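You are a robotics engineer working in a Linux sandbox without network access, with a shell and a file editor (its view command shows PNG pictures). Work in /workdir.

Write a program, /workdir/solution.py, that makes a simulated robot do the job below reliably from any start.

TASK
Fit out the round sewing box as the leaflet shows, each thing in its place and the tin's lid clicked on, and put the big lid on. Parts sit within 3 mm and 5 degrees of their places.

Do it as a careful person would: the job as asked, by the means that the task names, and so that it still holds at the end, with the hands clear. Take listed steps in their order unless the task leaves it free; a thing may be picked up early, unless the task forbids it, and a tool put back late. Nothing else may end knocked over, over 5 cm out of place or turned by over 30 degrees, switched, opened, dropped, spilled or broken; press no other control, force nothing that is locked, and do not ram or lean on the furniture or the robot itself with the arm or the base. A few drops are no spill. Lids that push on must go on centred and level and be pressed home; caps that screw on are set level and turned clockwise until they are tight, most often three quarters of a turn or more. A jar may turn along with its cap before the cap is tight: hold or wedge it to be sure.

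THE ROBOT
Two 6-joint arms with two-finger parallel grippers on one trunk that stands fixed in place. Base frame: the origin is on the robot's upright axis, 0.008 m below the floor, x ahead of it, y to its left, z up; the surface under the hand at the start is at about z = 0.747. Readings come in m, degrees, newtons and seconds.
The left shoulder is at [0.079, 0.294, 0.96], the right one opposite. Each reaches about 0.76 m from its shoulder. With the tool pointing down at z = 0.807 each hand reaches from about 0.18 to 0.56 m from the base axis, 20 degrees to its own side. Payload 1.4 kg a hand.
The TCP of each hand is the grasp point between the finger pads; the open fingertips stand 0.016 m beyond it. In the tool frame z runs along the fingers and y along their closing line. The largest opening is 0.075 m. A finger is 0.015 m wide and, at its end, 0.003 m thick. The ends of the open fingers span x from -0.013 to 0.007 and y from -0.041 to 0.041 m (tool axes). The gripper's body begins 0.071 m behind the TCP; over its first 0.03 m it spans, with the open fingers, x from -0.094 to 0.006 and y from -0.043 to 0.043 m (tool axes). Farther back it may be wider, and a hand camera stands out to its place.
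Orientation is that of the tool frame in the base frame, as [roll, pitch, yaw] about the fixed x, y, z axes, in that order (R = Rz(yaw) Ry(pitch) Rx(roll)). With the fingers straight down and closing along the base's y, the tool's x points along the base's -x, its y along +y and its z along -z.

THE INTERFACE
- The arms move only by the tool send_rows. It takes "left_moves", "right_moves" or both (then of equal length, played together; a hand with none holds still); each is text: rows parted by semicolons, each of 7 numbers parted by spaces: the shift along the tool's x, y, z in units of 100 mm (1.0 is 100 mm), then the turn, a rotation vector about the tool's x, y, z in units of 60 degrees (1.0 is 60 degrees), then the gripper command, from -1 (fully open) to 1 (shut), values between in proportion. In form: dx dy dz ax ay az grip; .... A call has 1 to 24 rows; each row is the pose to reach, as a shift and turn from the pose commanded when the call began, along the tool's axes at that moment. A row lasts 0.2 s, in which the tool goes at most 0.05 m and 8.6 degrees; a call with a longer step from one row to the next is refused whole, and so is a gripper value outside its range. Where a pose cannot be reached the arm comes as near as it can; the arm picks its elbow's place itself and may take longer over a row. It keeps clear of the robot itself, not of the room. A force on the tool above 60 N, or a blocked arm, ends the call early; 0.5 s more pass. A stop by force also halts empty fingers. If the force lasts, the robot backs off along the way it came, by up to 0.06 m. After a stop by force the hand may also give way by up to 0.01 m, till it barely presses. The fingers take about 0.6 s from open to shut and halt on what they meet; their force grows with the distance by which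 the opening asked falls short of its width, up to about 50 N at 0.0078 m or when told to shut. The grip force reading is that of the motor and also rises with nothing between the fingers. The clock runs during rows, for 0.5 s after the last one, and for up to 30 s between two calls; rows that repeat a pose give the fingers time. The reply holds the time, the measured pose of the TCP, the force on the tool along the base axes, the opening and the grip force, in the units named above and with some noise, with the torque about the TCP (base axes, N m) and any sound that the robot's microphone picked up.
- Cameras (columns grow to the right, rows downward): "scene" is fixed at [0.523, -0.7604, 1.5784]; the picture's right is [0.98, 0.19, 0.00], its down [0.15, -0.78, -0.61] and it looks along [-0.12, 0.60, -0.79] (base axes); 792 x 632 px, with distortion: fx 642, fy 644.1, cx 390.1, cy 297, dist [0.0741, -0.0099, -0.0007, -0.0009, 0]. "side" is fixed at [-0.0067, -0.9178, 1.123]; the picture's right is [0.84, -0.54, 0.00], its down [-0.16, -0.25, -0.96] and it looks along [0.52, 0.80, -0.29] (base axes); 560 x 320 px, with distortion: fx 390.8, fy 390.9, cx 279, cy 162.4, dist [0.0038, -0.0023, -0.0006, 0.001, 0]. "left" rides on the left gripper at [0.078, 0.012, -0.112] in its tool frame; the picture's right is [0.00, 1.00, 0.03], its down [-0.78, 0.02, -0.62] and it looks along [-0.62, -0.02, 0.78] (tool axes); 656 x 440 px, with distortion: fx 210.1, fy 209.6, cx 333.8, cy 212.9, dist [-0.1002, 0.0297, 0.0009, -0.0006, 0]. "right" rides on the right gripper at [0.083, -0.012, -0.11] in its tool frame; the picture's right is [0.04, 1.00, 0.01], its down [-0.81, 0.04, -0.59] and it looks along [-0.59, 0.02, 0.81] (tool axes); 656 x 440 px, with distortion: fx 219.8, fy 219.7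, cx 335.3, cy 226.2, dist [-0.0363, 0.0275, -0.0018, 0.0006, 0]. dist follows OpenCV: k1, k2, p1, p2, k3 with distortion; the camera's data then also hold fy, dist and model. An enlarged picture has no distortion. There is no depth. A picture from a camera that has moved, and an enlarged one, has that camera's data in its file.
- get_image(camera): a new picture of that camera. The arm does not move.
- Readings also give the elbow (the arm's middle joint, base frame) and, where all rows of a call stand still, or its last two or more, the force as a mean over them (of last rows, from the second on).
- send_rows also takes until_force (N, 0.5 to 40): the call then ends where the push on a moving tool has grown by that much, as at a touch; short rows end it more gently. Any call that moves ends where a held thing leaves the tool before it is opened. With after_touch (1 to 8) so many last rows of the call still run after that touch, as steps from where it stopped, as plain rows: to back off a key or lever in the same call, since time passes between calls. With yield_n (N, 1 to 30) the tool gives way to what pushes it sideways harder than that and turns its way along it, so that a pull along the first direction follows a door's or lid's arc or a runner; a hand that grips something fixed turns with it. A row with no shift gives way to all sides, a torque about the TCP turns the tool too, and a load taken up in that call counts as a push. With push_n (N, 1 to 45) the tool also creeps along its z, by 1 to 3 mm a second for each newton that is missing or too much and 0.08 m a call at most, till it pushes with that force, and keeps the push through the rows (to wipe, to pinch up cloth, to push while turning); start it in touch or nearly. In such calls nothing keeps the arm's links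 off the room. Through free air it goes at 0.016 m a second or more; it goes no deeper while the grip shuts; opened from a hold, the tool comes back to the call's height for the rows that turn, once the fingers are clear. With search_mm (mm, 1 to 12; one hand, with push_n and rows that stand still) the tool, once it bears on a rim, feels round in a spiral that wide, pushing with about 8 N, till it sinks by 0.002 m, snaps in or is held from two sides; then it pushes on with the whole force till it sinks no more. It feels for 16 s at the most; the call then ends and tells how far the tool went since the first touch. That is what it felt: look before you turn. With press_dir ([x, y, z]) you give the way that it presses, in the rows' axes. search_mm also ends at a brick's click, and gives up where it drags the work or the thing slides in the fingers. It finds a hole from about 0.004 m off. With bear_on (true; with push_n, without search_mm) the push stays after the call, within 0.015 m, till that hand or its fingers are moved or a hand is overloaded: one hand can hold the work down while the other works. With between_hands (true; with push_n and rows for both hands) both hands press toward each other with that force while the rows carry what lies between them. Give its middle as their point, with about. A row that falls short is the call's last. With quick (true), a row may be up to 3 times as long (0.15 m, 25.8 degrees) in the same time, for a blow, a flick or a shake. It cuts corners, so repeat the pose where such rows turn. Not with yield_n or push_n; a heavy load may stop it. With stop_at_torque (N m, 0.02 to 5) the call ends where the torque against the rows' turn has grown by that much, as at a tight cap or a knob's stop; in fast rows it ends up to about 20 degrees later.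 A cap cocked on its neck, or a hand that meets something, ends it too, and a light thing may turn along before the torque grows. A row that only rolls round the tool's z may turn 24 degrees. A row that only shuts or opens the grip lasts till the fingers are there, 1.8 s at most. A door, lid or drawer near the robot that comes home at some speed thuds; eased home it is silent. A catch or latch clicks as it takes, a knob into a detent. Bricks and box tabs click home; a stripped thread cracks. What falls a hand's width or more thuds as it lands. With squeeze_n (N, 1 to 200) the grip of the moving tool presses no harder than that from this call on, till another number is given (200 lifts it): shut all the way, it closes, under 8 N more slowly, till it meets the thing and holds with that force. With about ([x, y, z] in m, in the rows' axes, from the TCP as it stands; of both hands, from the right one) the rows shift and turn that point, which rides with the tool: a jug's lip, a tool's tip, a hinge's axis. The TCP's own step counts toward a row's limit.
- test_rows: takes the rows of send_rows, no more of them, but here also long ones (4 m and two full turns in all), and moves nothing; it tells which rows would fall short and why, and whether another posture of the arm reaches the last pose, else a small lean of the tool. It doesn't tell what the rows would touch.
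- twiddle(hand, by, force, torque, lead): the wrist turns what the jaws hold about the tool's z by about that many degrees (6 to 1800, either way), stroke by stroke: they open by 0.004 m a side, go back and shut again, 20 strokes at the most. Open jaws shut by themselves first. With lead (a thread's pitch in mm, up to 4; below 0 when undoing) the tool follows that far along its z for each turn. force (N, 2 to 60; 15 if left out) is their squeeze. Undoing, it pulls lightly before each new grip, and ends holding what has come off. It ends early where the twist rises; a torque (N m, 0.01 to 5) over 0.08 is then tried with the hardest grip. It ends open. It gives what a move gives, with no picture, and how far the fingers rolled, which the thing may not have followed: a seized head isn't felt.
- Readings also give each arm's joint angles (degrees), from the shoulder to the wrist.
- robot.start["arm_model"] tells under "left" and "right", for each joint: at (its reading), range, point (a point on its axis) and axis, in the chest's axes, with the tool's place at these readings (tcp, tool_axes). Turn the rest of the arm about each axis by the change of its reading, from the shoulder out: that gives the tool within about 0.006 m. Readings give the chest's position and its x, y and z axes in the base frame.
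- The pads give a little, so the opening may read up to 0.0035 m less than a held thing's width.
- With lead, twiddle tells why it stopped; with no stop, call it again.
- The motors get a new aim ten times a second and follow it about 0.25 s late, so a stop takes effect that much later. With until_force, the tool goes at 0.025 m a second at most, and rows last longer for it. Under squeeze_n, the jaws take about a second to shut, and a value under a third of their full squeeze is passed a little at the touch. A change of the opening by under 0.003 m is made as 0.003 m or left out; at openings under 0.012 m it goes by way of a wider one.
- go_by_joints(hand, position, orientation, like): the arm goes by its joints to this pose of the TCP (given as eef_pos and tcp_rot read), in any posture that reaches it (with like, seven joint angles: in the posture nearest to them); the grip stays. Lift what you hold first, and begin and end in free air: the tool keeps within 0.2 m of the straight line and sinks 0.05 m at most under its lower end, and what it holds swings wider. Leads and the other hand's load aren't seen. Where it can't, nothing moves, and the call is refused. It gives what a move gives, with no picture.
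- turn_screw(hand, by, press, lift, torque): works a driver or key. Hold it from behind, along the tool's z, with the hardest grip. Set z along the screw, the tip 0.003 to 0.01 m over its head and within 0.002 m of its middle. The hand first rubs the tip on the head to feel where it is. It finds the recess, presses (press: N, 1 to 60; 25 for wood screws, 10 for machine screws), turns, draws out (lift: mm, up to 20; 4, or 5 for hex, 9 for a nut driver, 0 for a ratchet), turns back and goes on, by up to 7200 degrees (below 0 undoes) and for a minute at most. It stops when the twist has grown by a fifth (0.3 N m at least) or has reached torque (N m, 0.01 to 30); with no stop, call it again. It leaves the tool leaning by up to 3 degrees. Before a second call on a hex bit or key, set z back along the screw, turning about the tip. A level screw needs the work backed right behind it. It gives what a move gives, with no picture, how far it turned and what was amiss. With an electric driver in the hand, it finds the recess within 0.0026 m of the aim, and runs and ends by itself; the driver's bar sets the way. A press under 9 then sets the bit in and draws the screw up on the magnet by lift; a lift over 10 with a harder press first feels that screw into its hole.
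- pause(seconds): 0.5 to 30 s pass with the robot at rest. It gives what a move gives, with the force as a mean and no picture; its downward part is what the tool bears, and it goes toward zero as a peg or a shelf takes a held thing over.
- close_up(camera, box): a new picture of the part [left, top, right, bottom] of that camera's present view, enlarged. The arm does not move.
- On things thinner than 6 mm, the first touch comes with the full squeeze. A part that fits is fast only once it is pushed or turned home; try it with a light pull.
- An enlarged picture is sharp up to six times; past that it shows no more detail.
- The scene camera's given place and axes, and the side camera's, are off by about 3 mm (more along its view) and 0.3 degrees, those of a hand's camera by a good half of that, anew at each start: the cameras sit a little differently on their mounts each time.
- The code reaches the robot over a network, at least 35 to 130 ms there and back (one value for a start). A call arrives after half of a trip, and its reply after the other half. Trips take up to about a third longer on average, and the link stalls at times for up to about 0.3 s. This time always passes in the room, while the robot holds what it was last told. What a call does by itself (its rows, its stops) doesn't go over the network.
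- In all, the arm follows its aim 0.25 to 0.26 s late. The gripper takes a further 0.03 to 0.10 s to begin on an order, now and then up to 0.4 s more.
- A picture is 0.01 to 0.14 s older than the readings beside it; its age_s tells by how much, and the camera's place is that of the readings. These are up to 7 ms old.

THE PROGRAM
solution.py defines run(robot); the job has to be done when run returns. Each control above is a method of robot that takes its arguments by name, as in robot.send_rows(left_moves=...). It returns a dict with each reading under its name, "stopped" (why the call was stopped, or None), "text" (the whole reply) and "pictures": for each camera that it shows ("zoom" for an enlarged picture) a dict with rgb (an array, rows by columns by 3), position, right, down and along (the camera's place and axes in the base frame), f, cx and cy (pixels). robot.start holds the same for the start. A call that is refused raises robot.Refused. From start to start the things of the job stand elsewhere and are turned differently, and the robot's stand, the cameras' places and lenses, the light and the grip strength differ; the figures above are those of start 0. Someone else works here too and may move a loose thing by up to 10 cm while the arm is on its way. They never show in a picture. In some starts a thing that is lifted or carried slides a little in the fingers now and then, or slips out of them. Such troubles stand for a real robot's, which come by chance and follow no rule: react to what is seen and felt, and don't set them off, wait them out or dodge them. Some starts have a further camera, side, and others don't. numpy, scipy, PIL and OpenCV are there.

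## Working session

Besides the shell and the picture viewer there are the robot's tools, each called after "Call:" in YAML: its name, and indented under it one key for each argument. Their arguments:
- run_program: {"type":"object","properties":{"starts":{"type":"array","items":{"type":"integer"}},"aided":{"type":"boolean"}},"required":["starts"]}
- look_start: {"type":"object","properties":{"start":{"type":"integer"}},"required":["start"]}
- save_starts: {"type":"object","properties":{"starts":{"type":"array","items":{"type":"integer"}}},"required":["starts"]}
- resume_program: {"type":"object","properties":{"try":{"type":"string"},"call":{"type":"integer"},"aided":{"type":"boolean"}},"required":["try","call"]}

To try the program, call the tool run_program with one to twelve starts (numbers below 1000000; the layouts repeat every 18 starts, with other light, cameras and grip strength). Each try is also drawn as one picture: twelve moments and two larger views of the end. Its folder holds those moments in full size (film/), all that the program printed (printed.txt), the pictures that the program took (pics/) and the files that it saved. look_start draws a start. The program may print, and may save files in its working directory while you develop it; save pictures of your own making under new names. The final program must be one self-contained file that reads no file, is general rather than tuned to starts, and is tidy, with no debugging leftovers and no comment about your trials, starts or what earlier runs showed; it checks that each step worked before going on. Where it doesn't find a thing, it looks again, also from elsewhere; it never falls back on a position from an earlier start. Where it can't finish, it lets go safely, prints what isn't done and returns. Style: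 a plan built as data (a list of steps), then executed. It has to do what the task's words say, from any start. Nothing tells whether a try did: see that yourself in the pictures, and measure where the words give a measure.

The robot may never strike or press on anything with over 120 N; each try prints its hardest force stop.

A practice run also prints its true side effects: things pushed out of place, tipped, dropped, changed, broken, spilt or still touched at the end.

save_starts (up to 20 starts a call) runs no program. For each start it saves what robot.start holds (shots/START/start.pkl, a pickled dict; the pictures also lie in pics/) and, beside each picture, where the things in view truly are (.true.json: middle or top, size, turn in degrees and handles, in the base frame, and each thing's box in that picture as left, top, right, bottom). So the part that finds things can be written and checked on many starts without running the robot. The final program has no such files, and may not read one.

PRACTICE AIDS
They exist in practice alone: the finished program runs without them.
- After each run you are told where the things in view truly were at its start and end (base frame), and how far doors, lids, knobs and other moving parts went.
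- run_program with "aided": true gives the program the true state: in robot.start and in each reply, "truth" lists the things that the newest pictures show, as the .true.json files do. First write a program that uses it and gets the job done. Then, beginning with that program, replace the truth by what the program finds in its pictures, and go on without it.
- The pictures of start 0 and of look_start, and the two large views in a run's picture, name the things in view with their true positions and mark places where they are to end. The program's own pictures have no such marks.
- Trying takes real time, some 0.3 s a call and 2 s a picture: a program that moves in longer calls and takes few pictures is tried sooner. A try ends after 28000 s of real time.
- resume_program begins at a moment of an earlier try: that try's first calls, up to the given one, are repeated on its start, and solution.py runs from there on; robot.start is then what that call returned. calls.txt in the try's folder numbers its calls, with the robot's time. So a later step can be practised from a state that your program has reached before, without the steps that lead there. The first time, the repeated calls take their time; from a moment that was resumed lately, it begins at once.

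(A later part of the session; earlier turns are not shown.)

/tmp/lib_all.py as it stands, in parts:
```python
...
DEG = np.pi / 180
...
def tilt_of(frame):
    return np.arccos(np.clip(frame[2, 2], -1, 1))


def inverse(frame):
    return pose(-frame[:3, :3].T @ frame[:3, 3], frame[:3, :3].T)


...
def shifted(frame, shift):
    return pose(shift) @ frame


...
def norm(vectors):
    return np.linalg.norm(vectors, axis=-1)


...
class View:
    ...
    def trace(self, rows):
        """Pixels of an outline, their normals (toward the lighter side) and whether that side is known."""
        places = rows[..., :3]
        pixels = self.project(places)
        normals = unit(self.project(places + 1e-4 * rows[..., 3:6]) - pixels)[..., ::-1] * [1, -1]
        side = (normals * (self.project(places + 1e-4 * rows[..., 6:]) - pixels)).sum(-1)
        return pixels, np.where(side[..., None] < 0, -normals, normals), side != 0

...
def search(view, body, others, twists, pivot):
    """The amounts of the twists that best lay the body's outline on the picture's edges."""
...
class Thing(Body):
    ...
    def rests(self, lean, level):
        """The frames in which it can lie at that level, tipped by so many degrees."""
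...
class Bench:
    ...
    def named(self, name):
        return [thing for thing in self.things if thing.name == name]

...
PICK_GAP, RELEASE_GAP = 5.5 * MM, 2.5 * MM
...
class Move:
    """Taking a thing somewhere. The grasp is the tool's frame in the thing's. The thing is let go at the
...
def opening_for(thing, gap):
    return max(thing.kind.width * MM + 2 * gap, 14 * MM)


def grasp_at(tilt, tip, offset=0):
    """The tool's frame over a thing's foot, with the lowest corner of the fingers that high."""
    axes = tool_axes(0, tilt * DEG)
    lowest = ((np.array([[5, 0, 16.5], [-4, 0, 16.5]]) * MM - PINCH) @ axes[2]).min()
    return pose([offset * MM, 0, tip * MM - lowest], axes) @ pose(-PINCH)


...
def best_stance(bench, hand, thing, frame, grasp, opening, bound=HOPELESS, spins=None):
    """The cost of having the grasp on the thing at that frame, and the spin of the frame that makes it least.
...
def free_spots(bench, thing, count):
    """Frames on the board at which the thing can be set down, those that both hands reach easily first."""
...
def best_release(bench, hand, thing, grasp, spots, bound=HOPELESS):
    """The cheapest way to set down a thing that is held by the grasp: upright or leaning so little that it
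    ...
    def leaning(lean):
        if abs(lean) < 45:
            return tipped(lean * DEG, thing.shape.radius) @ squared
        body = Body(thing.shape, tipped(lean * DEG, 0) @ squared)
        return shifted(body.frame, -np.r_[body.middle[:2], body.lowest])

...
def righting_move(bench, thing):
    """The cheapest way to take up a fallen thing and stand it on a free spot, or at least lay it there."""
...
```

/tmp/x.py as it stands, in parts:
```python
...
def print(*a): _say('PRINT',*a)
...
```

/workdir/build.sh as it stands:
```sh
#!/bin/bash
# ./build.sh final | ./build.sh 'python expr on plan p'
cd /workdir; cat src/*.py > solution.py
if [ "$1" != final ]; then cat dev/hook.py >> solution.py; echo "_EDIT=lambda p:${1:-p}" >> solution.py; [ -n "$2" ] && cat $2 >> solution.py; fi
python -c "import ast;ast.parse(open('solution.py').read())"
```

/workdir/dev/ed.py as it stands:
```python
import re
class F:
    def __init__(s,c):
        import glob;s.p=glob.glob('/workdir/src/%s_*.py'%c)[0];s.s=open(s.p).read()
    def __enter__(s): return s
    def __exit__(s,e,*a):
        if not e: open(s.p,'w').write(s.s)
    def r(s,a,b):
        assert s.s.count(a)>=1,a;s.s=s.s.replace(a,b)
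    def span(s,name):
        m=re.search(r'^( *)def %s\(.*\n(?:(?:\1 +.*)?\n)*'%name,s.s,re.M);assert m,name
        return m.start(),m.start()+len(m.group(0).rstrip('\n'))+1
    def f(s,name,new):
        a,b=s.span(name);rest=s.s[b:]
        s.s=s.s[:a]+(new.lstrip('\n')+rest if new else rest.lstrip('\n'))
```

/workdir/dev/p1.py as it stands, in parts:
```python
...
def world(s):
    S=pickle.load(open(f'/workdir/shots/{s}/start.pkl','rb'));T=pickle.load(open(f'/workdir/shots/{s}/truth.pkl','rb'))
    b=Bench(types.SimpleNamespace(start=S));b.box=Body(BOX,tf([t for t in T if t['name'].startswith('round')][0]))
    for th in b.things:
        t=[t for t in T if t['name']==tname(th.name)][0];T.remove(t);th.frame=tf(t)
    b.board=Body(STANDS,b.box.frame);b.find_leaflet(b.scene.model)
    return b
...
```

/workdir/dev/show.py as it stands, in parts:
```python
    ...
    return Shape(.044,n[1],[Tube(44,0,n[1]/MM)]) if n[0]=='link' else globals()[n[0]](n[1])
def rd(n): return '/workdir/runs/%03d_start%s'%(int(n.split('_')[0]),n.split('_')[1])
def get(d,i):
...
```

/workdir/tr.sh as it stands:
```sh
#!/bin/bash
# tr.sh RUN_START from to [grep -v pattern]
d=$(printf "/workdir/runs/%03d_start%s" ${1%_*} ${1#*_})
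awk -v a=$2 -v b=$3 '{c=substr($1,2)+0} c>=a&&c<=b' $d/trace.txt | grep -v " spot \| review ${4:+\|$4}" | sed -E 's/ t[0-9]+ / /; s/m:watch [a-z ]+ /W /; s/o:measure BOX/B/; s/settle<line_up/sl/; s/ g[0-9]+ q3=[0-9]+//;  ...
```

```bash
cd /workdir && ./py - <<'E'
from ed import F
with F('h') as e:
    e.r('''def free_spots(bench, thing, count):
    """Frames on the board at which the thing can be set down, those that both hands reach easily first."""''','''def free_spots(bench, thing, hands, count):
    """Frames on the board at which the thing can be set down, those with room and in easy reach of the hands first."""''')
    e.r("""    reach = np.max([norm((places - hand.chain.base)[:, :2]) for hand in bench.hands], 0)
    costs = np.maximum(reach, 0.46) - 4 * np.minimum(room, 0.035)
""","""    stretch = np.max([abs(norm((places - hand.chain.base)[:, :2]) - 0.39) for hand in hands], 0)
    costs = np.maximum(stretch, 0.035 * len(hands)) - 3.5 * np.minimum(room, 0.035) - 0.5 * np.minimum(room, 0.09)
""")
    e.r("""            placing, spin = best_stance(bench, hand, thing, bench.board.frame @ spot, leaning(rest + rock) @ grasp,
                                        opening_for(thing, RELEASE_GAP), best.cost - cost)
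            if spin is not None:
                best = Move(cost + placing, hand,""","""            frame, opening = bench.board.frame @ spot, opening_for(thing, RELEASE_GAP)
            placing, spin = best_stance(bench, hand, thing, frame, leaning(rest + rock) @ grasp, opening, best.cost - cost)
            if rest and spin is not None:
                from_its_top = grasp_at(-24 if rest > 0 else 44, 4)
                placing += best_stance(bench, hand, thing, frame, from_its_top, opening, spins=spin[None])[0]
            if spin is not None and cost + placing < best.cost:
                best = Move(cost + placing, hand,""")
    e.r("    spots = free_spots(bench, thing, 7)\n","    spots = {hand: free_spots(bench, thing, [hand], 5) for hand in bench.hands}\n")
    e.r("""                move = best_release(bench, hand, thing, inverse(frame) @ under @ spin @ over, spots, best.cost - picking)
""","""                grasp = inverse(frame) @ under @ spin @ over
                move = best_release(bench, hand, thing, grasp, spots[hand], best.cost - picking)
""")
    e.r("free_spots(bench, thing, 4)","free_spots(bench, thing, bench.hands, 4)")
with F('i') as e:
    e.r("""                move = best_release(bench, hand, hand.load, inverse(hand.hold), free_spots(bench, hand.load, 10))
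""","""                spots = free_spots(bench, hand.load, [hand], 10)
                move = best_release(bench, hand, hand.load, inverse(hand.hold), spots)
""")
E
cat > dev/p3.py <<'E'
from p1 import *
for s in map(int,sys.argv[1:]):
  for name,lean in(('tin',180),('thimble',93),('thimble',180),('red reel',90),('pincushion',90),('tin lid',180)):
    b=world(s);th=b.named(name)[0];rs=th.rests(lean,b.level);p=th.frame[:3,3]*[1,1,0];o=[]
    for r in rs[::7]:
        th.frame=shifted(r,p);txt='';t=time.time()
        for _ in range(4):
            if not th.fallen: break
            mv=righting_move(b,th)
            if not mv.hand: txt+='FAIL';break
            txt+='%s%.0f(%.0f>%.0f) '%(mv.hand.side[0],mv.cost,180-tilt_of(th.frame@mv.grasp)/DEG,tilt_of(mv.release)/DEG);th.frame=mv.base.frame@mv.rest
        o.append(txt)
    print(s,name,lean,'| '.join(o))
E
./py p3.py 12 13 3; ./build.sh '[p[2],p[3],p[8],p[9],p[10],p[11],p[12],p[0]]' /tmp/x.py
```

```text
12 tin 180 r16(38>110) r2(30>14) 
12 thimble 93 l12(0>98) r3(50>8) | l8(44>20) | r10(14>90) r2(44>14) | r11(0>90) r2(44>14) 
12 thimble 180 r15(44>104) r2(30>14) 
12 red reel 90 r1(50>8) | r4(44>14) | l2(30>8) | l2(44>14) 
12 pincushion 90 r15(44>82) r3(30>14) | l4(50>14) | r3(38>20) | l22(14>110) l5(24>20) 
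12 tin lid 180 r16(44>104) r3(30>14) 
13 tin 180 FAIL
13 thimble 93 l13(8>90) l3(50>8) | l14(8>90) l2(44>14) | l3(44>20) | l11(8>90) l3(50>8) 
13 thimble 180 l13(44>104) l3(50>8) 
13 red reel 90 l1(50>8) | l5(38>20) | l1(50>8) | l4(38>20) 
13 pincushion 90 l37(38>90) l15(16>104) r1(50>8) | l11(50>8) | l28(27>90) l1(50>8) | l38(38>90) l15(16>104) r1(50>8) 
13 tin lid 180 FAIL
3 tin 180 FAIL
3 thimble 93 l12(0>98) r4(50>8) | l3(44>20) | l3(30>14) | r11(0>90) r2(44>14) 
3 thimble 180 l14(44>110) l2(44>14) 
3 red reel 90 r1(50>8) | l11(0>90) l2(50>8) | r1(50>8) | l2(44>14) 
3 pincushion 90 FAIL| l7(44>14) | l19(38>20) | FAIL
3 tin lid 180 r29(44>110) r11(8>90) r3(50>14) 
```

Call:
run_program:
  starts: [0,12,15,17,1,10]
  aided: true

```text
start 0: the program ran to its end; ended at 1292 s after 730 calls; force stops 0; side effects: sb under was dropped, not set down; picture: runs/014_start0/film.png
truly, at the start (base frame, m): cream divider middle [0.386, 0.34, 0.777], turned -176.0 degrees; teal divider middle [0.405, 0.282, 0.778], turned -160.0 degrees; red cotton reel middle [0.291, 0.186, 0.777], turned -157.0 degrees; orange cotton reel middle [0.331, 0.077, 0.777], turned 163.0 degrees; yellow cotton reel middle [0.443, 0.233, 0.777], turned 156.0 degrees; purple cotton reel middle [0.27, 0.036, 0.777], turned -100.0 degrees; blue cotton reel middle [0.347, 0.198, 0.777], turned 4.0 degrees; green cotton reel middle [0.467, 0.067, 0.777], turned -111.0 degrees; thimble middle [0.302, 0.112, 0.77], turned 111.0 degrees; thimble middle [0.397, 0.112, 0.77], turned -28.0 degrees; pincushion middle [0.503, 0.227, 0.777], turned -107.0 degrees; button tin middle [0.481, 0.163, 0.773], turned 133.0 degrees; sewing box lid middle [0.351, -0.378, 0.779], turned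 50.0 degrees; button tin lid middle [0.544, 0.058, 0.765], turned 1.0 degrees; round sewing box middle [0.391, -0.071, 0.785], turned -86.0 degrees; sewing project board middle [0.416, -0.07, 0.759], turned -86.0 degrees
truly, at the end (base frame, m): cream divider middle [0.403, 0.338, 0.77], turned 170.0 degrees; teal divider middle [0.408, 0.271, 0.773], turned -159.0 degrees; red cotton reel middle [0.409, -0.003, 0.783], turned -161.0 degrees; orange cotton reel middle [0.438, -0.018, 0.783], turned 142.0 degrees; yellow cotton reel middle [0.443, 0.233, 0.777], turned 156.0 degrees; purple cotton reel middle [0.269, 0.036, 0.777], turned -96.0 degrees; blue cotton reel middle [0.347, 0.198, 0.777], turned 4.0 degrees; green cotton reel middle [0.467, 0.067, 0.777], turned -111.0 degrees; thimble middle [0.367, 0.004, 0.776], turned 94.0 degrees; thimble middle [0.385, 0.088, 0.768], turned 65.0 degrees; pincushion middle [0.349, -0.036, 0.783], turned -145.0 degrees; button tin middle [0.352, -0.117, 0.779], turned 96.0 degrees; sewing box lid middle [0.351, -0.378, 0.779], turned 50.0 degrees; button tin lid middle [0.353, -0.117, 0.792], turned -25.0 degrees
calls 730 pics 385 sim 1247 real 3432 cpu 1923

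start 12: the program ran to its end; ended at 3283 s after 876 calls; force stops 0; side effects: sb thimble0 was dropped, not set down; picture: runs/014_start12/film.png
truly, at the start (base frame, m): cream divider middle [0.429, 0.229, 0.768], turned 180.0 degrees; teal divider middle [0.436, 0.199, 0.768], turned 180.0 degrees; red cotton reel middle [0.365, 0.025, 0.768], turned -30.0 degrees; orange cotton reel middle [0.308, -0.001, 0.768], turned 12.0 degrees; yellow cotton reel middle [0.312, 0.04, 0.768], turned 33.0 degrees; purple cotton reel middle [0.424, 0.154, 0.768], turned 75.0 degrees; blue cotton reel middle [0.315, 0.12, 0.768], turned 99.0 degrees; green cotton reel middle [0.354, 0.097, 0.768], turned -54.0 degrees; thimble middle [0.412, 0.0, 0.761], turned -116.0 degrees; thimble middle [0.551, -0.129, 0.761], turned -138.0 degrees; pincushion middle [0.527, 0.106, 0.768], turned 38.0 degrees; button tin middle [0.512, 0.026, 0.764], turned 119.0 degrees; sewing box lid middle [0.311, -0.428, 0.77], turned -30.0 degrees; button tin lid middle [0.528, -0.036, 0.756], turned 177.0 degrees; round sewing box middle [0.403, -0.161, 0.776], turned -90.0 degrees; sewing project board middle [0.428, -0.161, 0.75], turned -90.0 degrees
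truly, at the end (base frame, m): cream divider middle [0.423, 0.3, 0.74], turned -175.0 degrees; teal divider middle [0.433, 0.202, 0.764], turned -178.0 degrees; red cotton reel middle [0.425, -0.093, 0.774], turned -51.0 degrees; orange cotton reel middle [0.454, -0.111, 0.774], turned -68.0 degrees; yellow cotton reel middle [0.312, 0.04, 0.768], turned 33.0 degrees; purple cotton reel middle [0.424, 0.154, 0.768], turned 75.0 degrees; blue cotton reel middle [0.315, 0.12, 0.768], turned 99.0 degrees; green cotton reel middle [0.354, 0.097, 0.768], turned -54.0 degrees; thimble middle [0.415, -0.026, 0.758], turned 162.0 degrees; thimble middle [0.385, -0.084, 0.767], turned -147.0 degrees; pincushion middle [0.365, -0.124, 0.774], turned 8.0 degrees; button tin middle [0.36, -0.204, 0.77], turned 28.0 degrees; sewing box lid middle [0.311, -0.428, 0.77], turned -30.0 degrees; button tin lid middle [0.36, -0.204, 0.782], turned 177.0 degrees
calls 876 pics 473 sim 3283 real 6876 cpu 4265

start 15: the program ran to its end; ended at 723 s after 720 calls; force stops 0; side effects: sb under was dropped, not set down; picture: runs/014_start15/film.png
truly, at the start (base frame, m): cream divider middle [0.507, 0.259, 0.763], turned 180.0 degrees; teal divider middle [0.506, 0.214, 0.763], turned 180.0 degrees; red cotton reel middle [0.395, 0.152, 0.763], turned -17.0 degrees; orange cotton reel middle [0.493, 0.17, 0.763], turned 55.0 degrees; yellow cotton reel middle [0.549, 0.063, 0.763], turned 14.0 degrees; purple cotton reel middle [0.624, -0.137, 0.763], turned 111.0 degrees; blue cotton reel middle [0.451, 0.167, 0.763], turned -19.0 degrees; green cotton reel middle [0.515, 0.045, 0.763], turned 8.0 degrees; thimble middle [0.409, 0.057, 0.756],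 turned -49.0 degrees; thimble middle [0.448, -0.276, 0.756], turned 144.0 degrees; pincushion middle [0.566, 0.169, 0.763], turned 97.0 degrees; button tin middle [0.598, 0.081, 0.759], turned -129.0 degrees; sewing box lid middle [0.514, -0.403, 0.765], turned -45.0 degrees; button tin lid middle [0.626, 0.005, 0.75], turned 104.0 degrees; round sewing box middle [0.479, -0.131, 0.771], turned -90.0 degrees; sewing project board middle [0.504, -0.131, 0.745], turned -90.0 degrees
truly, at the end (base frame, m): cream divider middle [0.516, 0.242, 0.756], turned 180.0 degrees; teal divider middle [0.506, 0.214, 0.763], turned 180.0 degrees; red cotton reel middle [0.501, -0.063, 0.769], turned -41.0 degrees; orange cotton reel middle [0.529, -0.081, 0.769], turned -9.0 degrees; yellow cotton reel middle [0.549, 0.063, 0.763], turned 14.0 degrees; purple cotton reel middle [0.624, -0.137, 0.763], turned 111.0 degrees; blue cotton reel middle [0.451, 0.167, 0.763], turned -19.0 degrees; green cotton reel middle [0.515, 0.045, 0.763], turned 8.0 degrees; thimble middle [0.404, -0.111, 0.762], turned -99.0 degrees; thimble middle [0.46, -0.052, 0.762], turned -177.0 degrees; pincushion middle [0.442, -0.092, 0.769], turned 97.0 degrees; button tin middle [0.436, -0.172, 0.765], turned 172.0 degrees; sewing box lid middle [0.514, -0.403, 0.765], turned -45.0 degrees; button tin lid middle [0.436, -0.172, 0.778], turned 64.0 degrees
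calls 720 pics 347 sim 723 real 1440 cpu 105

start 17: the program ran to its end; ended at 2570 s after 2515 calls; force stops 0; side effects: none; picture: runs/014_start17/film.png
truly, at the start (base frame, m): cream divider middle [0.484, 0.357, 0.766], turned 5.0 degrees; teal divider middle [0.48, 0.402, 0.766], turned -159.0 degrees; red cotton reel middle [0.515, 0.302, 0.766], turned -43.0 degrees; orange cotton reel middle [0.43, 0.17, 0.766], turned -169.0 degrees; yellow cotton reel middle [0.367, 0.31, 0.766], turned 35.0 degrees; purple cotton reel middle [0.382, 0.134, 0.766], turned 103.0 degrees; blue cotton reel middle [0.354, 0.229, 0.766], turned 180.0 degrees; green cotton reel middle [0.468, 0.299, 0.766], turned -146.0 degrees; thimble middle [0.499, 0.247, 0.759], turned -98.0 degrees; thimble middle [0.523, 0.197, 0.759], turned 162.0 degrees; pincushion middle [0.564, 0.287, 0.766], turned 167.0 degrees; button tin middle [0.6, 0.225, 0.762], turned -142.0 degrees; sewing box lid middle [0.507, -0.259, 0.768], turned 11.0 degrees; button tin lid middle [0.601, 0.124, 0.753], turned -97.0 degrees; round sewing box middle [0.488, 0.012, 0.774], turned -85.0 degrees; sewing project board middle [0.513, 0.014, 0.748], turned -85.0 degrees
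truly, at the end (base frame, m): cream divider middle [0.466, 0.015, 0.795], turned -85.0 degrees; teal divider middle [0.48, 0.403, 0.766], turned -159.0 degrees; red cotton reel middle [0.458, 0.195, 0.766], turned -53.0 degrees; orange cotton reel middle [0.611, 0.163, 0.766], turned 139.0 degrees; yellow cotton reel middle [0.367, 0.31, 0.766], turned 35.0 degrees; purple cotton reel middle [0.379, 0.13, 0.766], turned 132.0 degrees; blue cotton reel middle [0.354, 0.229, 0.766], turned 180.0 degrees; green cotton reel middle [0.467, 0.32, 0.766], turned -138.0 degrees; thimble middle [0.499, 0.249, 0.759], turned -99.0 degrees; thimble middle [0.523, 0.204, 0.759], turned 163.0 degrees; pincushion middle [0.661, 0.347, 0.76], turned 127.0 degrees; button tin middle [0.688, 0.252, 0.75], turned -120.0 degrees; sewing box lid middle [0.507, -0.259, 0.768], turned 11.0 degrees; button tin lid middle [0.601, 0.122, 0.753], turned -98.0 degrees
calls 2515 pics 826 sim 2570 real 3571 cpu 610

start 1: the program ran to its end; ended at 725 s after 711 calls; force stops 0; side effects: none; picture: runs/014_start1/film.png
truly, at the start (base frame, m): cream divider middle [0.482, 0.169, 0.777], turned -2.0 degrees; teal divider middle [0.484, 0.214, 0.777], turned -2.0 degrees; red cotton reel middle [0.415, 0.049, 0.777], turned -69.0 degrees; orange cotton reel middle [0.357, 0.107, 0.777], turned -58.0 degrees; yellow cotton reel middle [0.464, 0.101, 0.777], turned 125.0 degrees; green cotton reel middle [0.409, 0.116, 0.777], turned 153.0 degrees; blue cotton reel middle [0.367, -0.028, 0.777], turned -110.0 degrees; purple cotton reel middle [0.597, -0.154, 0.777], turned -132.0 degrees; thimble middle [0.465, -0.012, 0.77], turned -16.0 degrees; thimble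 middle [0.341, 0.02, 0.77], turned -29.0 degrees; pincushion middle [0.532, 0.119, 0.777], turned -77.0 degrees; button tin middle [0.534, -0.016, 0.773], turned 44.0 degrees; sewing box lid middle [0.338, -0.466, 0.779], turned 169.0 degrees; button tin lid middle [0.586, -0.051, 0.764], turned 56.0 degrees; round sewing box middle [0.444, -0.175, 0.785], turned -92.0 degrees; sewing project board middle [0.469, -0.176, 0.759], turned -92.0 degrees
truly, at the end (base frame, m): cream divider middle [0.444, -0.176, 0.783], turned -93.0 degrees; teal divider middle [0.484, 0.214, 0.777], turned -2.0 degrees; red cotton reel middle [0.47, -0.107, 0.783], turned -80.0 degrees; orange cotton reel middle [0.496, -0.126, 0.783], turned -131.0 degrees; yellow cotton reel middle [0.464, 0.101, 0.777], turned 125.0 degrees; green cotton reel middle [0.409, 0.116, 0.777], turned 153.0 degrees; blue cotton reel middle [0.367, -0.028, 0.777], turned -110.0 degrees; purple cotton reel middle [0.597, -0.154, 0.777], turned -132.0 degrees; thimble middle [0.43, -0.097, 0.776], turned -18.0 degrees; thimble middle [0.369, -0.152, 0.776], turned -48.0 degrees; pincushion middle [0.408, -0.135, 0.783], turned -139.0 degrees; button tin middle [0.4, -0.216, 0.779], turned 41.0 degrees; sewing box lid middle [0.338, -0.466, 0.779], turned 169.0 degrees; button tin lid middle [0.4, -0.216, 0.791], turned 53.0 degrees
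calls 711 pics 345 sim 725 real 1196 cpu 96

start 10: the program ran to its end; ended at 781 s after 698 calls; force stops 0; side effects: none; picture: runs/014_start10/film.png
truly, at the start (base frame, m): cream divider middle [0.414, 0.2, 0.773], turned -1.0 degrees; teal divider middle [0.413, 0.263, 0.773], turned -1.0 degrees; red cotton reel middle [0.376, 0.085, 0.773], turned -125.0 degrees; orange cotton reel middle [0.42, 0.116, 0.773], turned -32.0 degrees; yellow cotton reel middle [0.424, 0.022, 0.773], turned 161.0 degrees; green cotton reel middle [0.338, 0.026, 0.773], turned 100.0 degrees; blue cotton reel middle [0.307, 0.13, 0.773], turned -153.0 degrees; purple cotton reel middle [0.346, 0.154, 0.773], turned -22.0 degrees; thimble middle [0.459, 0.06, 0.766], turned 4.0 degrees; thimble middle [0.458, 0.03, 0.766], turned -17.0 degrees; pincushion middle [0.493, 0.162, 0.773], turned -80.0 degrees; button tin middle [0.529, 0.076, 0.769], turned -101.0 degrees; sewing box lid middle [0.432, -0.403, 0.775], turned -146.0 degrees; button tin lid middle [0.546, -0.005, 0.76], turned -124.0 degrees; round sewing box middle [0.381, -0.127, 0.781], turned -91.0 degrees; sewing project board middle [0.406, -0.127, 0.755], turned -91.0 degrees
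truly, at the end (base frame, m): cream divider middle [0.382, -0.127, 0.779], turned -91.0 degrees; teal divider middle [0.413, 0.263, 0.773], turned -1.0 degrees; red cotton reel middle [0.404, -0.059, 0.779], turned -147.0 degrees; orange cotton reel middle [0.433, -0.077, 0.779], turned -38.0 degrees; yellow cotton reel middle [0.424, 0.022, 0.773], turned 161.0 degrees; green cotton reel middle [0.338, 0.026, 0.773], turned 100.0 degrees; blue cotton reel middle [0.307, 0.13, 0.773], turned -153.0 degrees; purple cotton reel middle [0.346, 0.154, 0.773], turned -22.0 degrees; thimble middle [0.364, -0.048, 0.772], turned -28.0 degrees; thimble middle [0.305, -0.107, 0.772], turned -138.0 degrees; pincushion middle [0.344, -0.089, 0.779], turned -61.0 degrees; button tin middle [0.338, -0.169, 0.775], turned -122.0 degrees; sewing box lid middle [0.432, -0.403, 0.775], turned -146.0 degrees; button tin lid middle [0.338, -0.169, 0.786], turned -155.0 degrees
calls 698 pics 339 sim 781 real 1156 cpu 102
```

```bash
cd /workdir; rm -rf runs/*/pics; cat > ev.sh <<'E'
#!/bin/bash
# ev.sh RUN_START : compact events
d=$(printf "/workdir/runs/%03d_start%s" ${1%_*} ${1#*_}); echo "== $1"
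grep -E "PRINT|TEXT|SPOT|PLAN" $d/trace.txt | grep -v "heard: \|fitted out\|slipped out\|PRINT OK" | sed -E 's/ yaw[-0-9.]*//g; s/ t[0-9]+ / /; s/ lean\[-?0.0 -?0.0\]//g; s/([0-9])\.[0-9]([] ])/\1\2/g; s/PRINT //; s/ lean/ /g; s/[a-z0-9 '"'"']+ (onto|into|across) [a-z ]+: / !/' | awk '{k=$2 $3 $NF} !(k==p && $NF=="None"){print} {p=k}' | awk -v a=${2:-0} -v b=${3:-9999} '{c=substr($1,2)+0} c>=a&&c<=b' | cut -c1-${W:-110}
E
chmod +x ev.sh; for s in 0 12 15 1 10; do ./ev.sh 14_$s | grep -v "PLAN.* [1-9][0-9]*$\|tilt 0$"; done
```

```text
== 14_0
 !no longer where it was: orange reel
c54 DROP red reel u=0.13 [-93 263 76] [29 -14]
c120 TEXT ['left hand out of reach, approached as far as the arm can: row 3 (row 3: joint 4 at its end (1 is a
 !the left arm stopped: out of reach
c202 TEXT ['right hand out of reach, approached as far as the arm can: row 4 (row 4: joint 4 at its end (1 is 
 !the right arm stopped: out of reach
c289 DROP thimble u=0.26 [17 147 93] [-36 22]
c295 SPOT thimble 1 22.3s None
c307 PLAN thimble left cost 10 tilt 90 from [-114 127 23] [1 44] to [9 179 9] [-49 28] 0
 !the fingers didn't get hold of the thimble
c324 PLAN thimble left cost 10 tilt 95 from [-115 125 27] [2 37] to [40 211 9] [-53 19] 0
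 !the fingers didn't get hold of the thimble
c339 PLAN thimble left cost 10 tilt 94 from [-115 126 27] [5 37] to [39 209 9] [-49 28] 0
 !the fingers didn't get hold of the thimble
c353 PLAN thimble left cost 10 tilt 93 from [-111 136 28] [6 34] to [-5 179 9] [-49 28] 0
 !the fingers didn't get hold of the thimble
c368 PLAN thimble left cost 11 tilt 111 from [-107 133 25] [8 28] to [-4 186 9] [-55 -9] 0
 !no longer where it was: thimble
c377 SPOT thimble 1 21.8s None
c399 SPOT thimble 1 39.9s [-193 235 10] [3 -8] TRUE[3 159 -2] tilt 90
c399 PLAN thimble left cost 14 tilt 142 from [-193 235 10] [3 -8] to [-95 223 13] [26 -46] 0
 !the thimble isn't where it was
c409 TEXT ["left hand out of reach, approached as far as the arm can: row 3 (row 3: the arm would meet the rob
c409 Freeing the left hand: the left arm stopped: out of reach
c410 TEXT ["left hand out of reach, approached as far as the arm can: row 1 (row 1: the arm would meet the rob
c410 Freeing the left hand: the left arm stopped: out of reach
c411 TEXT ["left hand out of reach, approached as far as the arm can: row 1 (row 1: the arm would meet the rob
c411 Freeing the left hand: the left arm stopped: out of reach
c414 SPOT thimble 1 20.1s None
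c426 SPOT thimble 8 215.3s [-20 290 15] [-56 -9] TRUE[3 159 -2] tilt 90
c426 IMPASSE neither hand can take the thimble to its place TRUE[3 159 -2] tilt 90
c442 TEXT ['left hand out of reach, approached as far as the arm can: row 3 (row 3: joint 4 at its end (1 is a
 !the left arm stopped: out of reach
c444 TEXT ['left hand out of reach, approached as far as the arm can: row 1 (row 1: joint 4 at its end (1 is a
c445 Freeing the left hand: the left arm stopped: out of reach
c523 TEXT ['left hand out of reach, approached as far as the arm can: row 3 (row 3: joint 4 at its end (1 is a
 !the left arm stopped: out of reach
c608 TEXT ["left hand out of reach, approached as far as the arm can: row 1 (row 1: the arm can't take that po
 !the left arm stopped: out of reach
 !no longer where it was: thimble
c672 SPOT thimble 1 20.6s None
c676 SPOT thimble 4 87.9s [-28 294 17] [13 45] TRUE[3 160 -2] tilt 90
 !no longer where it was: thimble
c684 SPOT thimble 1 20.4s None
c712 DROP cream divider u=0.15 [37 383 90] [-0 -0]
c718 SPOT cream divider 1 14.6s None
c730 SPOT cream divider 8 106.1s [32 389 11] [15 54] TRUE[35 409 -4] tilt 102
c730 IMPASSE neither hand can take the cream divider to its place TRUE[35 409 -4] tilt 102
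== 14_12
c48 TEXT ['right hand out of reach, approached as far as the arm can: row 3 (row 3: joint 4 at its end (1 is a
 !the right arm stopped: out of reach
c129 TEXT ['right hand out of reach, approached as far as the arm can: row 4 (row 4: joint 4 at its end (1 is 
 !the right arm stopped: out of reach
c216 TEXT ['right hand out of reach, approached as far as the arm can: row 3 (row 3: joint 4 at its end (1 is 
 !the right arm stopped: out of reach
c302 DROP thimble u=0.27 [13 157 85] [-27 -22]
c309 SPOT thimble 1 12.3s None
c363 SPOT thimble 8 181.6s [10 140 20] [2 51] TRUE[11 135 -2] tilt 90
c363 PLAN thimble left cost 0 tilt 26 from [10 140 20] [2 51] to [-105 125 0] 0
 !the thimble isn't where it was
c375 SPOT thimble 1 13.2s None
c429 SPOT thimble 8 184.9s [12 134 7] [1 49] TRUE[11 135 -2] tilt 90
c429 PLAN thimble left cost 0 tilt 33 from [12 134 7] [1 49] to [-105 125 0] 0
 !the thimble isn't where it was
c444 SPOT thimble 1 13.3s None
c508 SPOT thimble 1 37.1s [-2 384 0] TRUE[11 135 -2] tilt 90
 !no longer where it was: thimble
c516 SPOT thimble 1 12.6s None
c597 IMPASSE not found: thimble TRUE[11 135 -2] tilt 90
c616 TEXT ["left hand out of reach, approached as far as the arm can: row 2 (row 2: the arm can't take that po
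 !the left arm stopped: out of reach
c705 TEXT ["left hand out of reach, approached as far as the arm can: row 3 (row 3: the arm can't take that po
 !the left arm stopped: out of reach
c785 TEXT ["right hand out of reach, approached as far as the arm can: row 2 (row 2: the arm can't take that p
 !the right arm stopped: out of reach
c870 DROP cream divider u=0.19 [37 364 89] [-0 0]
c876 SPOT cream divider 1 14.3s [21 442 -11] [-5 57] TRUE[18 461 -12] tilt 90
c876 IMPASSE neither hand can take the cream divider to its place TRUE[18 461 -12] tilt 90
== 14_15
c49 TEXT ["right hand out of reach, approached as far as the arm can: row 2 (row 2: the arm can't take that po
 !the right arm stopped: out of reach
c153 TEXT ['left hand out of reach, approached as far as the arm can: row 5 (row 5: joint 4 at its end (1 is a
 !the left arm stopped: out of reach
 !the orange reel isn't where it was
c261 TEXT ['right hand out of reach, approached as far as the arm can: row 6 (row 6: joint 4 at its end (1 is 
 !the right arm stopped: out of reach
c352 TEXT ['right hand out of reach, approached as far as the arm can: row 3 (row 3: joint 4 at its end (1 is 
 !the right arm stopped: out of reach
c439 TEXT ["left hand out of reach, approached as far as the arm can: row 2 (row 2: the arm can't take that po
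 !the left arm stopped: out of reach
c530 TEXT ["left hand out of reach, approached as far as the arm can: row 2 (row 2: the arm can't take that po
 !the left arm stopped: out of reach
c570 TEXT ['stopped in row 6 (left hand): the held thing left the tool; the commanded pose is now the measured
c628 TEXT ['left hand out of reach, approached as far as the arm can: row 2 (row 2: the arm is stretched; shor
 !the left arm stopped: out of reach
c714 DROP cream divider u=0.15 [38 362 89] [-0 0]
c720 SPOT cream divider 1 15.1s [29 349 12] [-0 56] TRUE[33 373 0] tilt 60
c720 IMPASSE neither hand can take the cream divider to its place TRUE[33 373 0] tilt 60
== 14_1
c48 TEXT ['right hand out of reach, approached as far as the arm can: row 2 (row 2: joint 4 at its end (1 is a
 !the right arm stopped: out of reach
c134 TEXT ["right hand out of reach, approached as far as the arm can: row 2 (row 2: the arm can't take that p
 !the right arm stopped: out of reach
c215 TEXT ['right hand out of reach, approached as far as the arm can: row 4 (row 4: joint 4 at its end (1 is 
 !the right arm stopped: out of reach
c296 DROP thimble u=0.14 [-95 187 82] [-21 -27]
c369 TEXT ['left hand out of reach, approached as far as the arm can: row 3 (row 3: joint 4 at its end (1 is a
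 !the left arm stopped: out of reach
c453 TEXT ["right hand out of reach, approached as far as the arm can: row 2 (row 2: the arm can't take that p
 !the right arm stopped: out of reach
c547 TEXT ["right hand out of reach, approached as far as the arm can: row 2 (row 2: the arm can't take that p
 !the right arm stopped: out of reach
c629 DROP cream divider u=0.11 [33 336 90] [0 0]
c635 SPOT cream divider 1 3.4s [28 331 -0] TRUE[29 334 -1] tilt 4
== 14_10
c51 TEXT ['right hand out of reach, approached as far as the arm can: row 2 (row 2: joint 4 at its end (1 is a
 !the right arm stopped: out of reach
c138 TEXT ['left hand out of reach, approached as far as the arm can: row 4 (row 4: joint 4 at its end (1 is a
 !the left arm stopped: out of reach
c225 TEXT ["right hand out of reach, approached as far as the arm can: row 2 (row 2: the arm can't take that p
 !the right arm stopped: out of reach
c300 DROP thimble u=0.14 [81 148 80] [-33 0]
c367 TEXT ['left hand out of reach, approached as far as the arm can: row 4 (row 4: joint 4 at its end (1 is a
 !the left arm stopped: out of reach
c456 TEXT ["left hand out of reach, approached as far as the arm can: row 2 (row 2: the arm can't take that po
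 !the left arm stopped: out of reach
c536 TEXT ["left hand out of reach, approached as far as the arm can: row 1 (row 1: the arm can't take that po
 !the left arm stopped: out of reach
c613 DROP cream divider u=0.26 [45 278 89] [-0 0]
```

```bash
cd /workdir && ./ev.sh 14_17 0 420 | head -50
```

```text
== 14_17
c31 PLAN red reel left cost 0 tilt 14 from [51 287 -0] to [21 67 6] 20
c46 TEXT ['left hand out of reach, approached as far as the arm can: row 4 (row 4: joint 4 at its end (1 is at
 !the left arm stopped: out of reach
c100 PLAN red reel left cost 0 tilt 14 from [-22 185 -2] [0 0] to [21 67 6] 20
 !the fingers didn't get hold of the red reel
c125 PLAN red reel left cost 0 tilt 14 from [-22 188 -0] [0 0] to [21 67 6] 20
 !the fingers didn't get hold of the red reel
c150 PLAN red reel left cost 0 tilt 14 from [-20 195 0] [0 0] to [21 67 6] 20
 !the fingers didn't get hold of the red reel
c175 PLAN red reel left cost 0 tilt 14 from [-19 202 0] [0 0] to [21 67 6] 20
 !the fingers didn't get hold of the red reel
c200 PLAN red reel left cost 0 tilt 14 from [-18 200 -0] [0 0] to [21 67 6] 20
 !the fingers didn't get hold of the red reel
c225 PLAN red reel left cost 0 tilt 14 from [-16 195 -0] [0 0] to [21 67 6] 20
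 !the fingers didn't get hold of the red reel
c250 PLAN red reel left cost 0 tilt 14 from [-16 192 0] [0 0] to [21 67 6] 20
 !the fingers didn't get hold of the red reel
c275 PLAN red reel left cost 0 tilt 14 from [-16 193 -0] [0 0] to [21 67 6] 20
 !the fingers didn't get hold of the red reel
c300 PLAN red reel left cost 0 tilt 14 from [-14 191 -0] [0 0] to [21 67 6] 20
 !the fingers didn't get hold of the red reel
c325 PLAN red reel left cost 0 tilt 14 from [-13 187 -0] [0 0] to [21 67 6] 20
 !the fingers didn't get hold of the red reel
c350 PLAN red reel left cost 0 tilt 14 from [-12 186 -0] [0 0] to [21 67 6] 20
 !the fingers didn't get hold of the red reel
c375 IMPASSE red reel onto its peg didn't succeed TRUE[-10 182 0] tilt 0
c377 PLAN orange reel left cost 0 tilt 14 from [-50 151 -0] to [50 50 6] 20
c401 TEXT ["left hand out of reach, approached as far as the arm can: row 1 (row 1: the arm can't take that po
 !the fingers didn't get hold of the orange reel
c402 PLAN orange reel left cost 0 tilt 14 from [-52 149 -1] to [50 50 6] 20
 !no longer where it was: orange reel
c407 PLAN orange reel left cost 0 tilt 20 from [-51 133 -2] to [50 50 6] 20
 !the left arm stopped: out of reach
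 !the fingers didn't get hold of the orange reel
 !the fingers didn't get hold of the orange reel
 !no longer where it was: orange reel
 !the fingers didn't get hold of the orange reel
 !the fingers didn't get hold of the orange reel
 !the fingers didn't get hold of the orange reel
 !the fingers didn't get hold of the orange reel
 !the orange reel isn't where it was
 !the fingers didn't get hold of the orange reel
 !the fingers didn't get hold of the thimble
 !the fingers didn't get hold of the thimble
 !the fingers didn't get hold of the thimble
 !the fingers didn't get hold of the thimble
 !the fingers didn't get hold of the thimble
 !the fingers didn't get hold of the thimble
 !the fingers didn't get hold of the thimble
```

```bash
cd /workdir && W=140 ./tr.sh 14_17 44 124 " M l settle\| M l lower" | head -70
```

```text
c44 l lift<carry [-0.6 0.3 -3.1] F [1 -1 -1] w24.6 [50.3 290.0 76.9] [0.2 0.1] yaw-4.8 
c45 l travel<carry [0.4 0.4 -0.3] F [-2 0 0] w24.6 [52.7 279.7 79.7] [-0.2 0.1] yaw-5.8 
c46 TEXT ['left hand out of reach, approached as far as the arm can: row 4 (row 4: joint 4 at its end (1 is at the shoulder); short by 0.002
c46 l travel<carry [18.9 1.0 -5.5] F [2 0 -2] w24.6 [62.1 280.3 78.7] [16.3 -1.4] yaw-5.7 
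c47 l travel<carry [-0.1 0.0 -0.1] F [1 0 -1] w24.6 [62.0 280.3 78.6] [16.3 -1.3] yaw-5.7 
c47 PRINT red reel onto its peg: the left arm stopped: out of reach
c48 l lift<carry [2.1 -0.2 -2.4] F [-3 1 -2] w24.6 [64.4 279.9 81.0] [15.7 -1.3] yaw-5.7 
c49 l travel<carry [-20.4 -0.5 8.9] F [4 -2 1] w24.6 [-23.4 186.4 90.2] [5.1 -0.7] yaw-19.8 
c50 F188 follow_box BOX 0.89/214 [-0.0 0.2 0.0 0.0 0.0 -0.0]
c52 F189 o:watch BOX 0.87/582 [0.6 -0.5 -1.4 -0.2 0.1 -0.0]
c52 F190 W 0.93/89 [-23.1 185.9 89.2] [5.3 -0.6] yaw-19.8 d[0.1 -0.0 0.1] TRUE[-21 186 88] 5
c54 F191 o:review BOX 0.87/662 [0.3 -0.0 -0.2 -0.0 0.0 -0.0]
c60 F213 follow_box BOX 0.85/211 [-0.0 0.1 0.0 0.0 0.0 -0.0]
c62 F214 o:watch BOX 0.86/571 [-0.3 -1.6 0.0 -0.2 0.0 -0.1]
c62 F215 W 0.94/90 [-18.5 184.9 81.1] [3.3 0.0] yaw-20.2 d[0.0 -0.0 -0.1] TRUE[-17 184 80] 3
c67 F216 follow_box BOX 0.91/138 [-0.0 0.0 0.0 0.0 0.0 -0.0]
c69 F217 o:watch BOX 0.86/300 [0.2 1.7 0.7 0.1 -0.2 0.4]
c69 F218 W 0.93/90 [-22.5 188.5 6.1] [2.8 -0.4] yaw-20.0 d[-0.1 0.1 -0.2] TRUE[-21 189 6] 3
c74 F219 follow_box BOX 0.91/141 [-0.1 0.1 0.0 0.0 0.0 -0.0]
c76 F220 o:watch BOX 0.85/295 [-0.5 0.8 0.3 0.1 -0.1 0.1]
c76 F221 W 0.92/90 [-23.5 186.9 5.3] [2.9 -0.2] yaw-20.2 d[-0.1 -0.0 0.1] TRUE[-22 188 5] 3
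c81 F222 follow_box BOX 0.90/142 [-0.0 -0.1 0.0 0.0 0.0 0.0]
c83 F223 o:watch BOX 0.86/297 [-0.6 0.3 0.6 0.1 -0.1 0.1]
c83 F224 W 0.92/90 [-23.5 187.0 5.4] [2.9 -0.2] yaw-20.1 d[0.0 0.0 -0.1] TRUE[-22 188 5] 3
c88 F225 follow_box BOX 0.90/142 [-0.1 0.2 0.0 0.0 0.0 -0.0]
c90 F226 o:watch BOX 0.86/297 [-0.5 0.4 0.5 0.1 -0.1 0.1]
c90 F227 W 0.91/90 [-23.5 187.0 5.4] [2.9 -0.2] yaw-20.1 d[-0.0 0.0 0.0] TRUE[-22 188 5] 3
c92 F228 follow_box BOX 0.91/144 [-0.0 -0.2 0.0 0.0 0.0 0.0]
c94 F229 o:watch BOX 0.83/284 [-0.3 0.3 1.0 0.1 -0.1 0.0]
c94 F230 W 0.92/90 [-23.8 186.3 -0.0] [2.9 -0.2] yaw-20.3 d[0.1 -0.1 0.2] TRUE[-22 187 -1] 3
c95 l open<let_go [-27.3 0.0 11.7] F [-1 0 2] w30.8 tip [-24.2 186.8 18.7] 
c96 l let_go<put_down [-23.8 0.9 10.4] F [2 -1 -0] w30.8 tip [-43.5 189.5 49.6] 
c97 l let_go<put_down [-21.5 0.4 11.6] F [-0 0 -1] w30.8 tip [-60.6 191.4 85.9] 
c98 F231 follow_box BOX 0.87/124 [-0.1 0.4 0.0 0.0 0.0 -0.0]
c100 F232 o:inspect BOX 0.88/317 [-0.1 2.0 0.1 0.1 -0.2 0.3]
c100 F233 m:inspect red reel 0.84/223 [-22.0 185.8 -2.3] [0.2 0.1] yaw-20.1 d[1.8 -0.4 -2.3] TRUE[-22 188 0] 0
c100 PLAN red reel left cost 0.7 14 from [-22.0 185.8 -2.3] [0.2 0.1] yaw-20.1 to [21.9 67.5 6.0] lean[0.0 0.0] yaw-70.0 20
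c101 l travel<pick [-20.0 -0.3 12.7] F [-3 1 0] w36.7 tip [-44.0 186.6 97.5] 
c103 F234 o:review BOX 0.90/413 [-0.4 1.6 1.4 0.2 -0.1 -0.1]
c109 F257 sight red reel 0.88/94 [-22.3 188.8 -0.2] [0.2 0.1] yaw-20.1 d[-0.0 1.0 0.8] TRUE[-22 188 0] 0
c118 F258 sight red reel 0.89/83 [-22.3 188.8 -0.0] [0.2 0.1] yaw-20.1 d[0.0 -0.1 0.2] TRUE[-22 188 0] 0
c123 l shut<pick [-26.5 -0.1 11.9] F [1 -0 0] w0.0 tip [-45.3 189.8 21.6] {'squeeze_n': 25}
c124 l open<pick [-27.6 -0.3 11.1] F [2 -0 0] w37.0 tip [-46.5 189.7 20.8] 
c124 PRINT red reel onto its peg: the fingers didn't get hold of the red reel
```

```bash
cd /workdir && cat runs/0*/trace.txt | grep TEXT | grep -v heard | sed -E 's/^c[0-9]+ t[0-9]+ //; s/left|right/H/g' | sed -E 's/row [0-9]+/row N/g' | sed -E 's/[0-9]+\.[0-9]+/X/g; s/[0-9]+ deg/N deg/g' | sort | uniq -c | sort -rn | cut -c1-420 | head -12; grep -m1 "^c46 .*TEXT" runs/014_start17/trace.txt; cat runs/0*/trace.txt | grep -o "heard[^']*" | sort | uniq -c
```

```text
     20 TEXT ['H hand out of reach, approached as far as the arm can: row N (row N: joint 4 at its end (1 is at the shoulder); short by X m and X degrees)'] {}
     16 TEXT ["H hand out of reach, approached as far as the arm can: row N (row N: the arm can't take that pose from this posture; short by X m and X degrees)"] {}
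      8 TEXT ['stopped in row N (H hand): the held thing H the tool; the commanded pose is now the measured one'] {}
      4 TEXT ['H hand out of reach, approached as far as the arm can: row N (row N: the arm is stretched; short by X m and X degrees)'] {}
      3 TEXT ["H hand out of reach, approached as far as the arm can: row N (row N: the arm would meet the robot's body; short by X m and X degrees)"] {}
c46 t82 TEXT ['left hand out of reach, approached as far as the arm can: row 4 (row 4: joint 4 at its end (1 is at the shoulder); short by 0.002 m and 9.0 degrees)'] {}
     13 heard: snap
      1 heard: thud
```

```bash
cd /workdir && cat runs/00[89]*/trace.txt runs/012*/trace.txt | grep " travel<" | python -c "
import sys,re,numpy as np
a=np.array([[float(x) for x in re.search(r'lag \[([^]]*)\]',l).group(1).split()] for l in sys.stdin]);n=np.linalg.norm(a,axis=1);print(len(n),np.percentile(n,[50,90,97,99,99.7]).round(1))"; W=150 ./tr.sh 14_0 289 325 "settle" | head -40; grep -E "^c(295|30[0-7]) .*spot" runs/014_start0/trace.txt | awk '{split($0,a,"THIMBLE "); split(a[2],b,"/"); if (b[1]>0.6) print}' | cut -c1-110 | head -20
```

```text
788 [ 1.8  3.1  3.8  4.9 34.4]
c289 l travel<carry [-1.9 1.6 -3.1] F [2 -1 -0] w16.4 [17.7 147.3 93.4] [-36.5 22.0] yaw11.2 
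c289 PRINT DROP thimble u=0.26 [17.7 147.3 93.4] [-36.5 22.0] yaw11.2
c290 TEXT ['heard: thud'] {}
c290 l travel<carry [-1.8 0.9 -2.6] F [-0 1 -1] w28.5 [12.4 142.9 94.0] [-37.0 21.8] yaw11.1 
c291 l shut<travel [-1.3 1.0 -2.1] F [-1 1 0] w0.0 [13.0 143.0 94.6] [-37.2 21.6] yaw11.2 {'squeeze_n': 20}
c291 PRINT thimble 2 onto its stub: the thimble slipped out of the fingers
c292 l let_go<free_hand [-0.0 1.0 -1.0] F [-1 1 1] w0.0 tip [7.1 147.0 94.8] 
c293 l travel<park [0.1 1.5 -2.0] F [0 -2 -1] w0.0 tip [-267.3 700.0 179.9] 
c294 F441 follow_box BOX 0.88/516 [-0.0 -0.1 0.0 0.0 0.0 0.0]
c295 SPOT thimble 1 22.3s None
c299 SPOT thimble 4 87.9s None
c307 SPOT thimble 8 220.5s [-114.5 127.6 23.9] [1.8 44.9] yaw-93.1 TRUE[-20 76 6] 0
c307 PLAN thimble left cost 10.4 90 from [-114.5 127.6 23.9] [1.8 44.9] yaw-93.1 to [9.6 179.5 9.2] lean[-49.6 28.7] yaw-120.0 0
c309 l travel<pick [-1.3 -0.4 -0.9] F [-2 1 0] w28.1 tip [-115.5 133.7 86.1] 
c311 F949 o:review BOX 0.78/370 [2.7 1.1 -1.2 0.5 -0.5 0.2]
c314 F958 sight thimble 0.42/85 [-116.2 126.7 25.5] [2.6 39.2] yaw-93.7 d[0.1 3.4 -0.3] TRUE[-20 76 6] 0
c319 F959 sight thimble 0.48/85 [-115.7 125.6 27.3] [2.8 37.6] yaw-93.8 d[0.5 -1.1 1.8] TRUE[-20 76 6] 0
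c322 l shut<pick [-1.4 0.4 -0.9] F [-1 1 1] w0.0 tip [-115.5 128.8 15.5] {'squeeze_n': 18}
c323 l open<pick [-1.3 0.5 -0.8] F [0 0 -1] w28.1 tip [-115.3 128.9 15.6] 
c323 PRINT thimble 2 onto its stub: the fingers didn't get hold of the thimble
c324 l let_go<free_hand [-0.8 1.5 -2.1] F [-0 0 -1] w28.1 tip [-114.6 129.0 87.9] 
c324 PLAN thimble left cost 10.6 95 from [-115.7 125.6 27.3] [2.8 37.6] yaw-93.8 to [40.4 211.2 9.2] lean[-53.8 19.6] yaw70.0 0
c325 l travel<pick [-1.5 0.3 -0.4] F [-1 0 -2] w28.1 tip [-117.0 130.0 87.9] 
c295 t336 F445 spot THIMBLE 0.63/47 [-19.0 76.3 5.7] lean[0.0 0.0] yaw-3.2 d[0.6 -0.7 -0.3] 
c295 t336 F447 spot THIMBLE 0.89/25 [112.2 242.3 0.7] lean[0.0 0.0] yaw-3.2 d[-7.9 1.7 0.7] 
c295 t336 F470 spot P THIMBLE 0.80/26 [92.1 237.5 5.8] lean[10.5 2.7] yaw34.8 d[1.1 0.9 -5.1] 
c295 t336 F471 spot THIMBLE 0.75/13 [107.5 238.4 5.1] lean[3.9 28.4] yaw82.1 d[3.7 2.3 0.6] 
c295 t336 F472 spot P THIMBLE 0.79/38 [104.8 227.5 12.6] lean[2.2 36.7] yaw86.6 d[1.4 -1.1 1.6] 
c295 t336 F473 spot THIMBLE 0.63/20 [119.1 244.8 4.2] lean[-23.8 16.0] yaw146.1 d[-1.0 -1.1 -0.3] 
c295 t336 F475 spot THIMBLE 0.74/16 [112.3 239.6 18.0] lean[16.4 44.0] yaw-110.4 d[-4.7 2.3 0.7] 
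c295 t336 F479 spot THIMBLE 0.95/13 [-28.6 294.0 17.4] lean[13.3 45.0] yaw-106.5 d[-1.6 -0.0 0.1] 
c307 t336 F646 spot THIMBLE 0.61/37 [0.8 152.9 0.2] lean[0.0 0.0] yaw-3.2 d[-0.4 1.1 0.2] 
c307 t336 F647 spot THIMBLE 0.81/8 [-78.7 429.1 -0.4] lean[0.0 0.0] yaw-3.2 d[1.0 -0.8 -0.4] 
c307 t336 F661 spot THIMBLE 0.66/30 [-107.9 -253.3 0.1] lean[0.0 0.0] yaw-3.2 d[-0.7 1.3 0.1] 
c307 t336 F662 spot P THIMBLE 0.70/30 [-108.3 -255.6 0.9] lean[2.6 4.9] yaw-2.4 d[-3.4 3.5 -7.6] 
c307 t336 F663 spot THIMBLE 0.66/30 [-25.2 -242.2 -0.8] lean[0.0 0.0] yaw-3.2 d[-4.0 -6.9 -0.8] 
c307 t336 F666 spot P THIMBLE 0.64/42 [-67.8 -238.6 11.3] lean[-9.5 -10.3] yaw-1.5 d[2.3 1.2 2.8] 
c307 t336 F667 spot THIMBLE 0.79/71 [-19.2 76.2 5.9] lean[0.0 0.0] yaw-3.2 d[-0.5 -0.0 -0.1] 
c307 t336 F668 spot P THIMBLE 0.74/21 [-18.3 69.8 13.1] lean[4.2 -1.5] yaw-3.5 d[-0.7 0.5 -0.0] 
c307 t336 F671 spot THIMBLE 0.63/30 [-107.7 -253.4 0.0] lean[0.0 0.0] yaw-3.2 d[-0.9 0.4 0.0] 
c307 t336 F673 spot THIMBLE 0.77/71 [-19.1 76.2 5.9] lean[0.0 0.0] yaw-3.2 d[0.7 -0.3 -0.1] 
c307 t336 F674 spot P THIMBLE 0.69/20 [-18.4 69.4 13.7] lean[6.4 -0.7] yaw-6.1 d[0.4 -0.3 0.6] 
c307 t336 F679 spot THIMBLE 0.61/37 [0.8 152.9 0.2] lean[0.0 0.0] yaw-3.2 d[-0.4 1.1 0.2] 
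```

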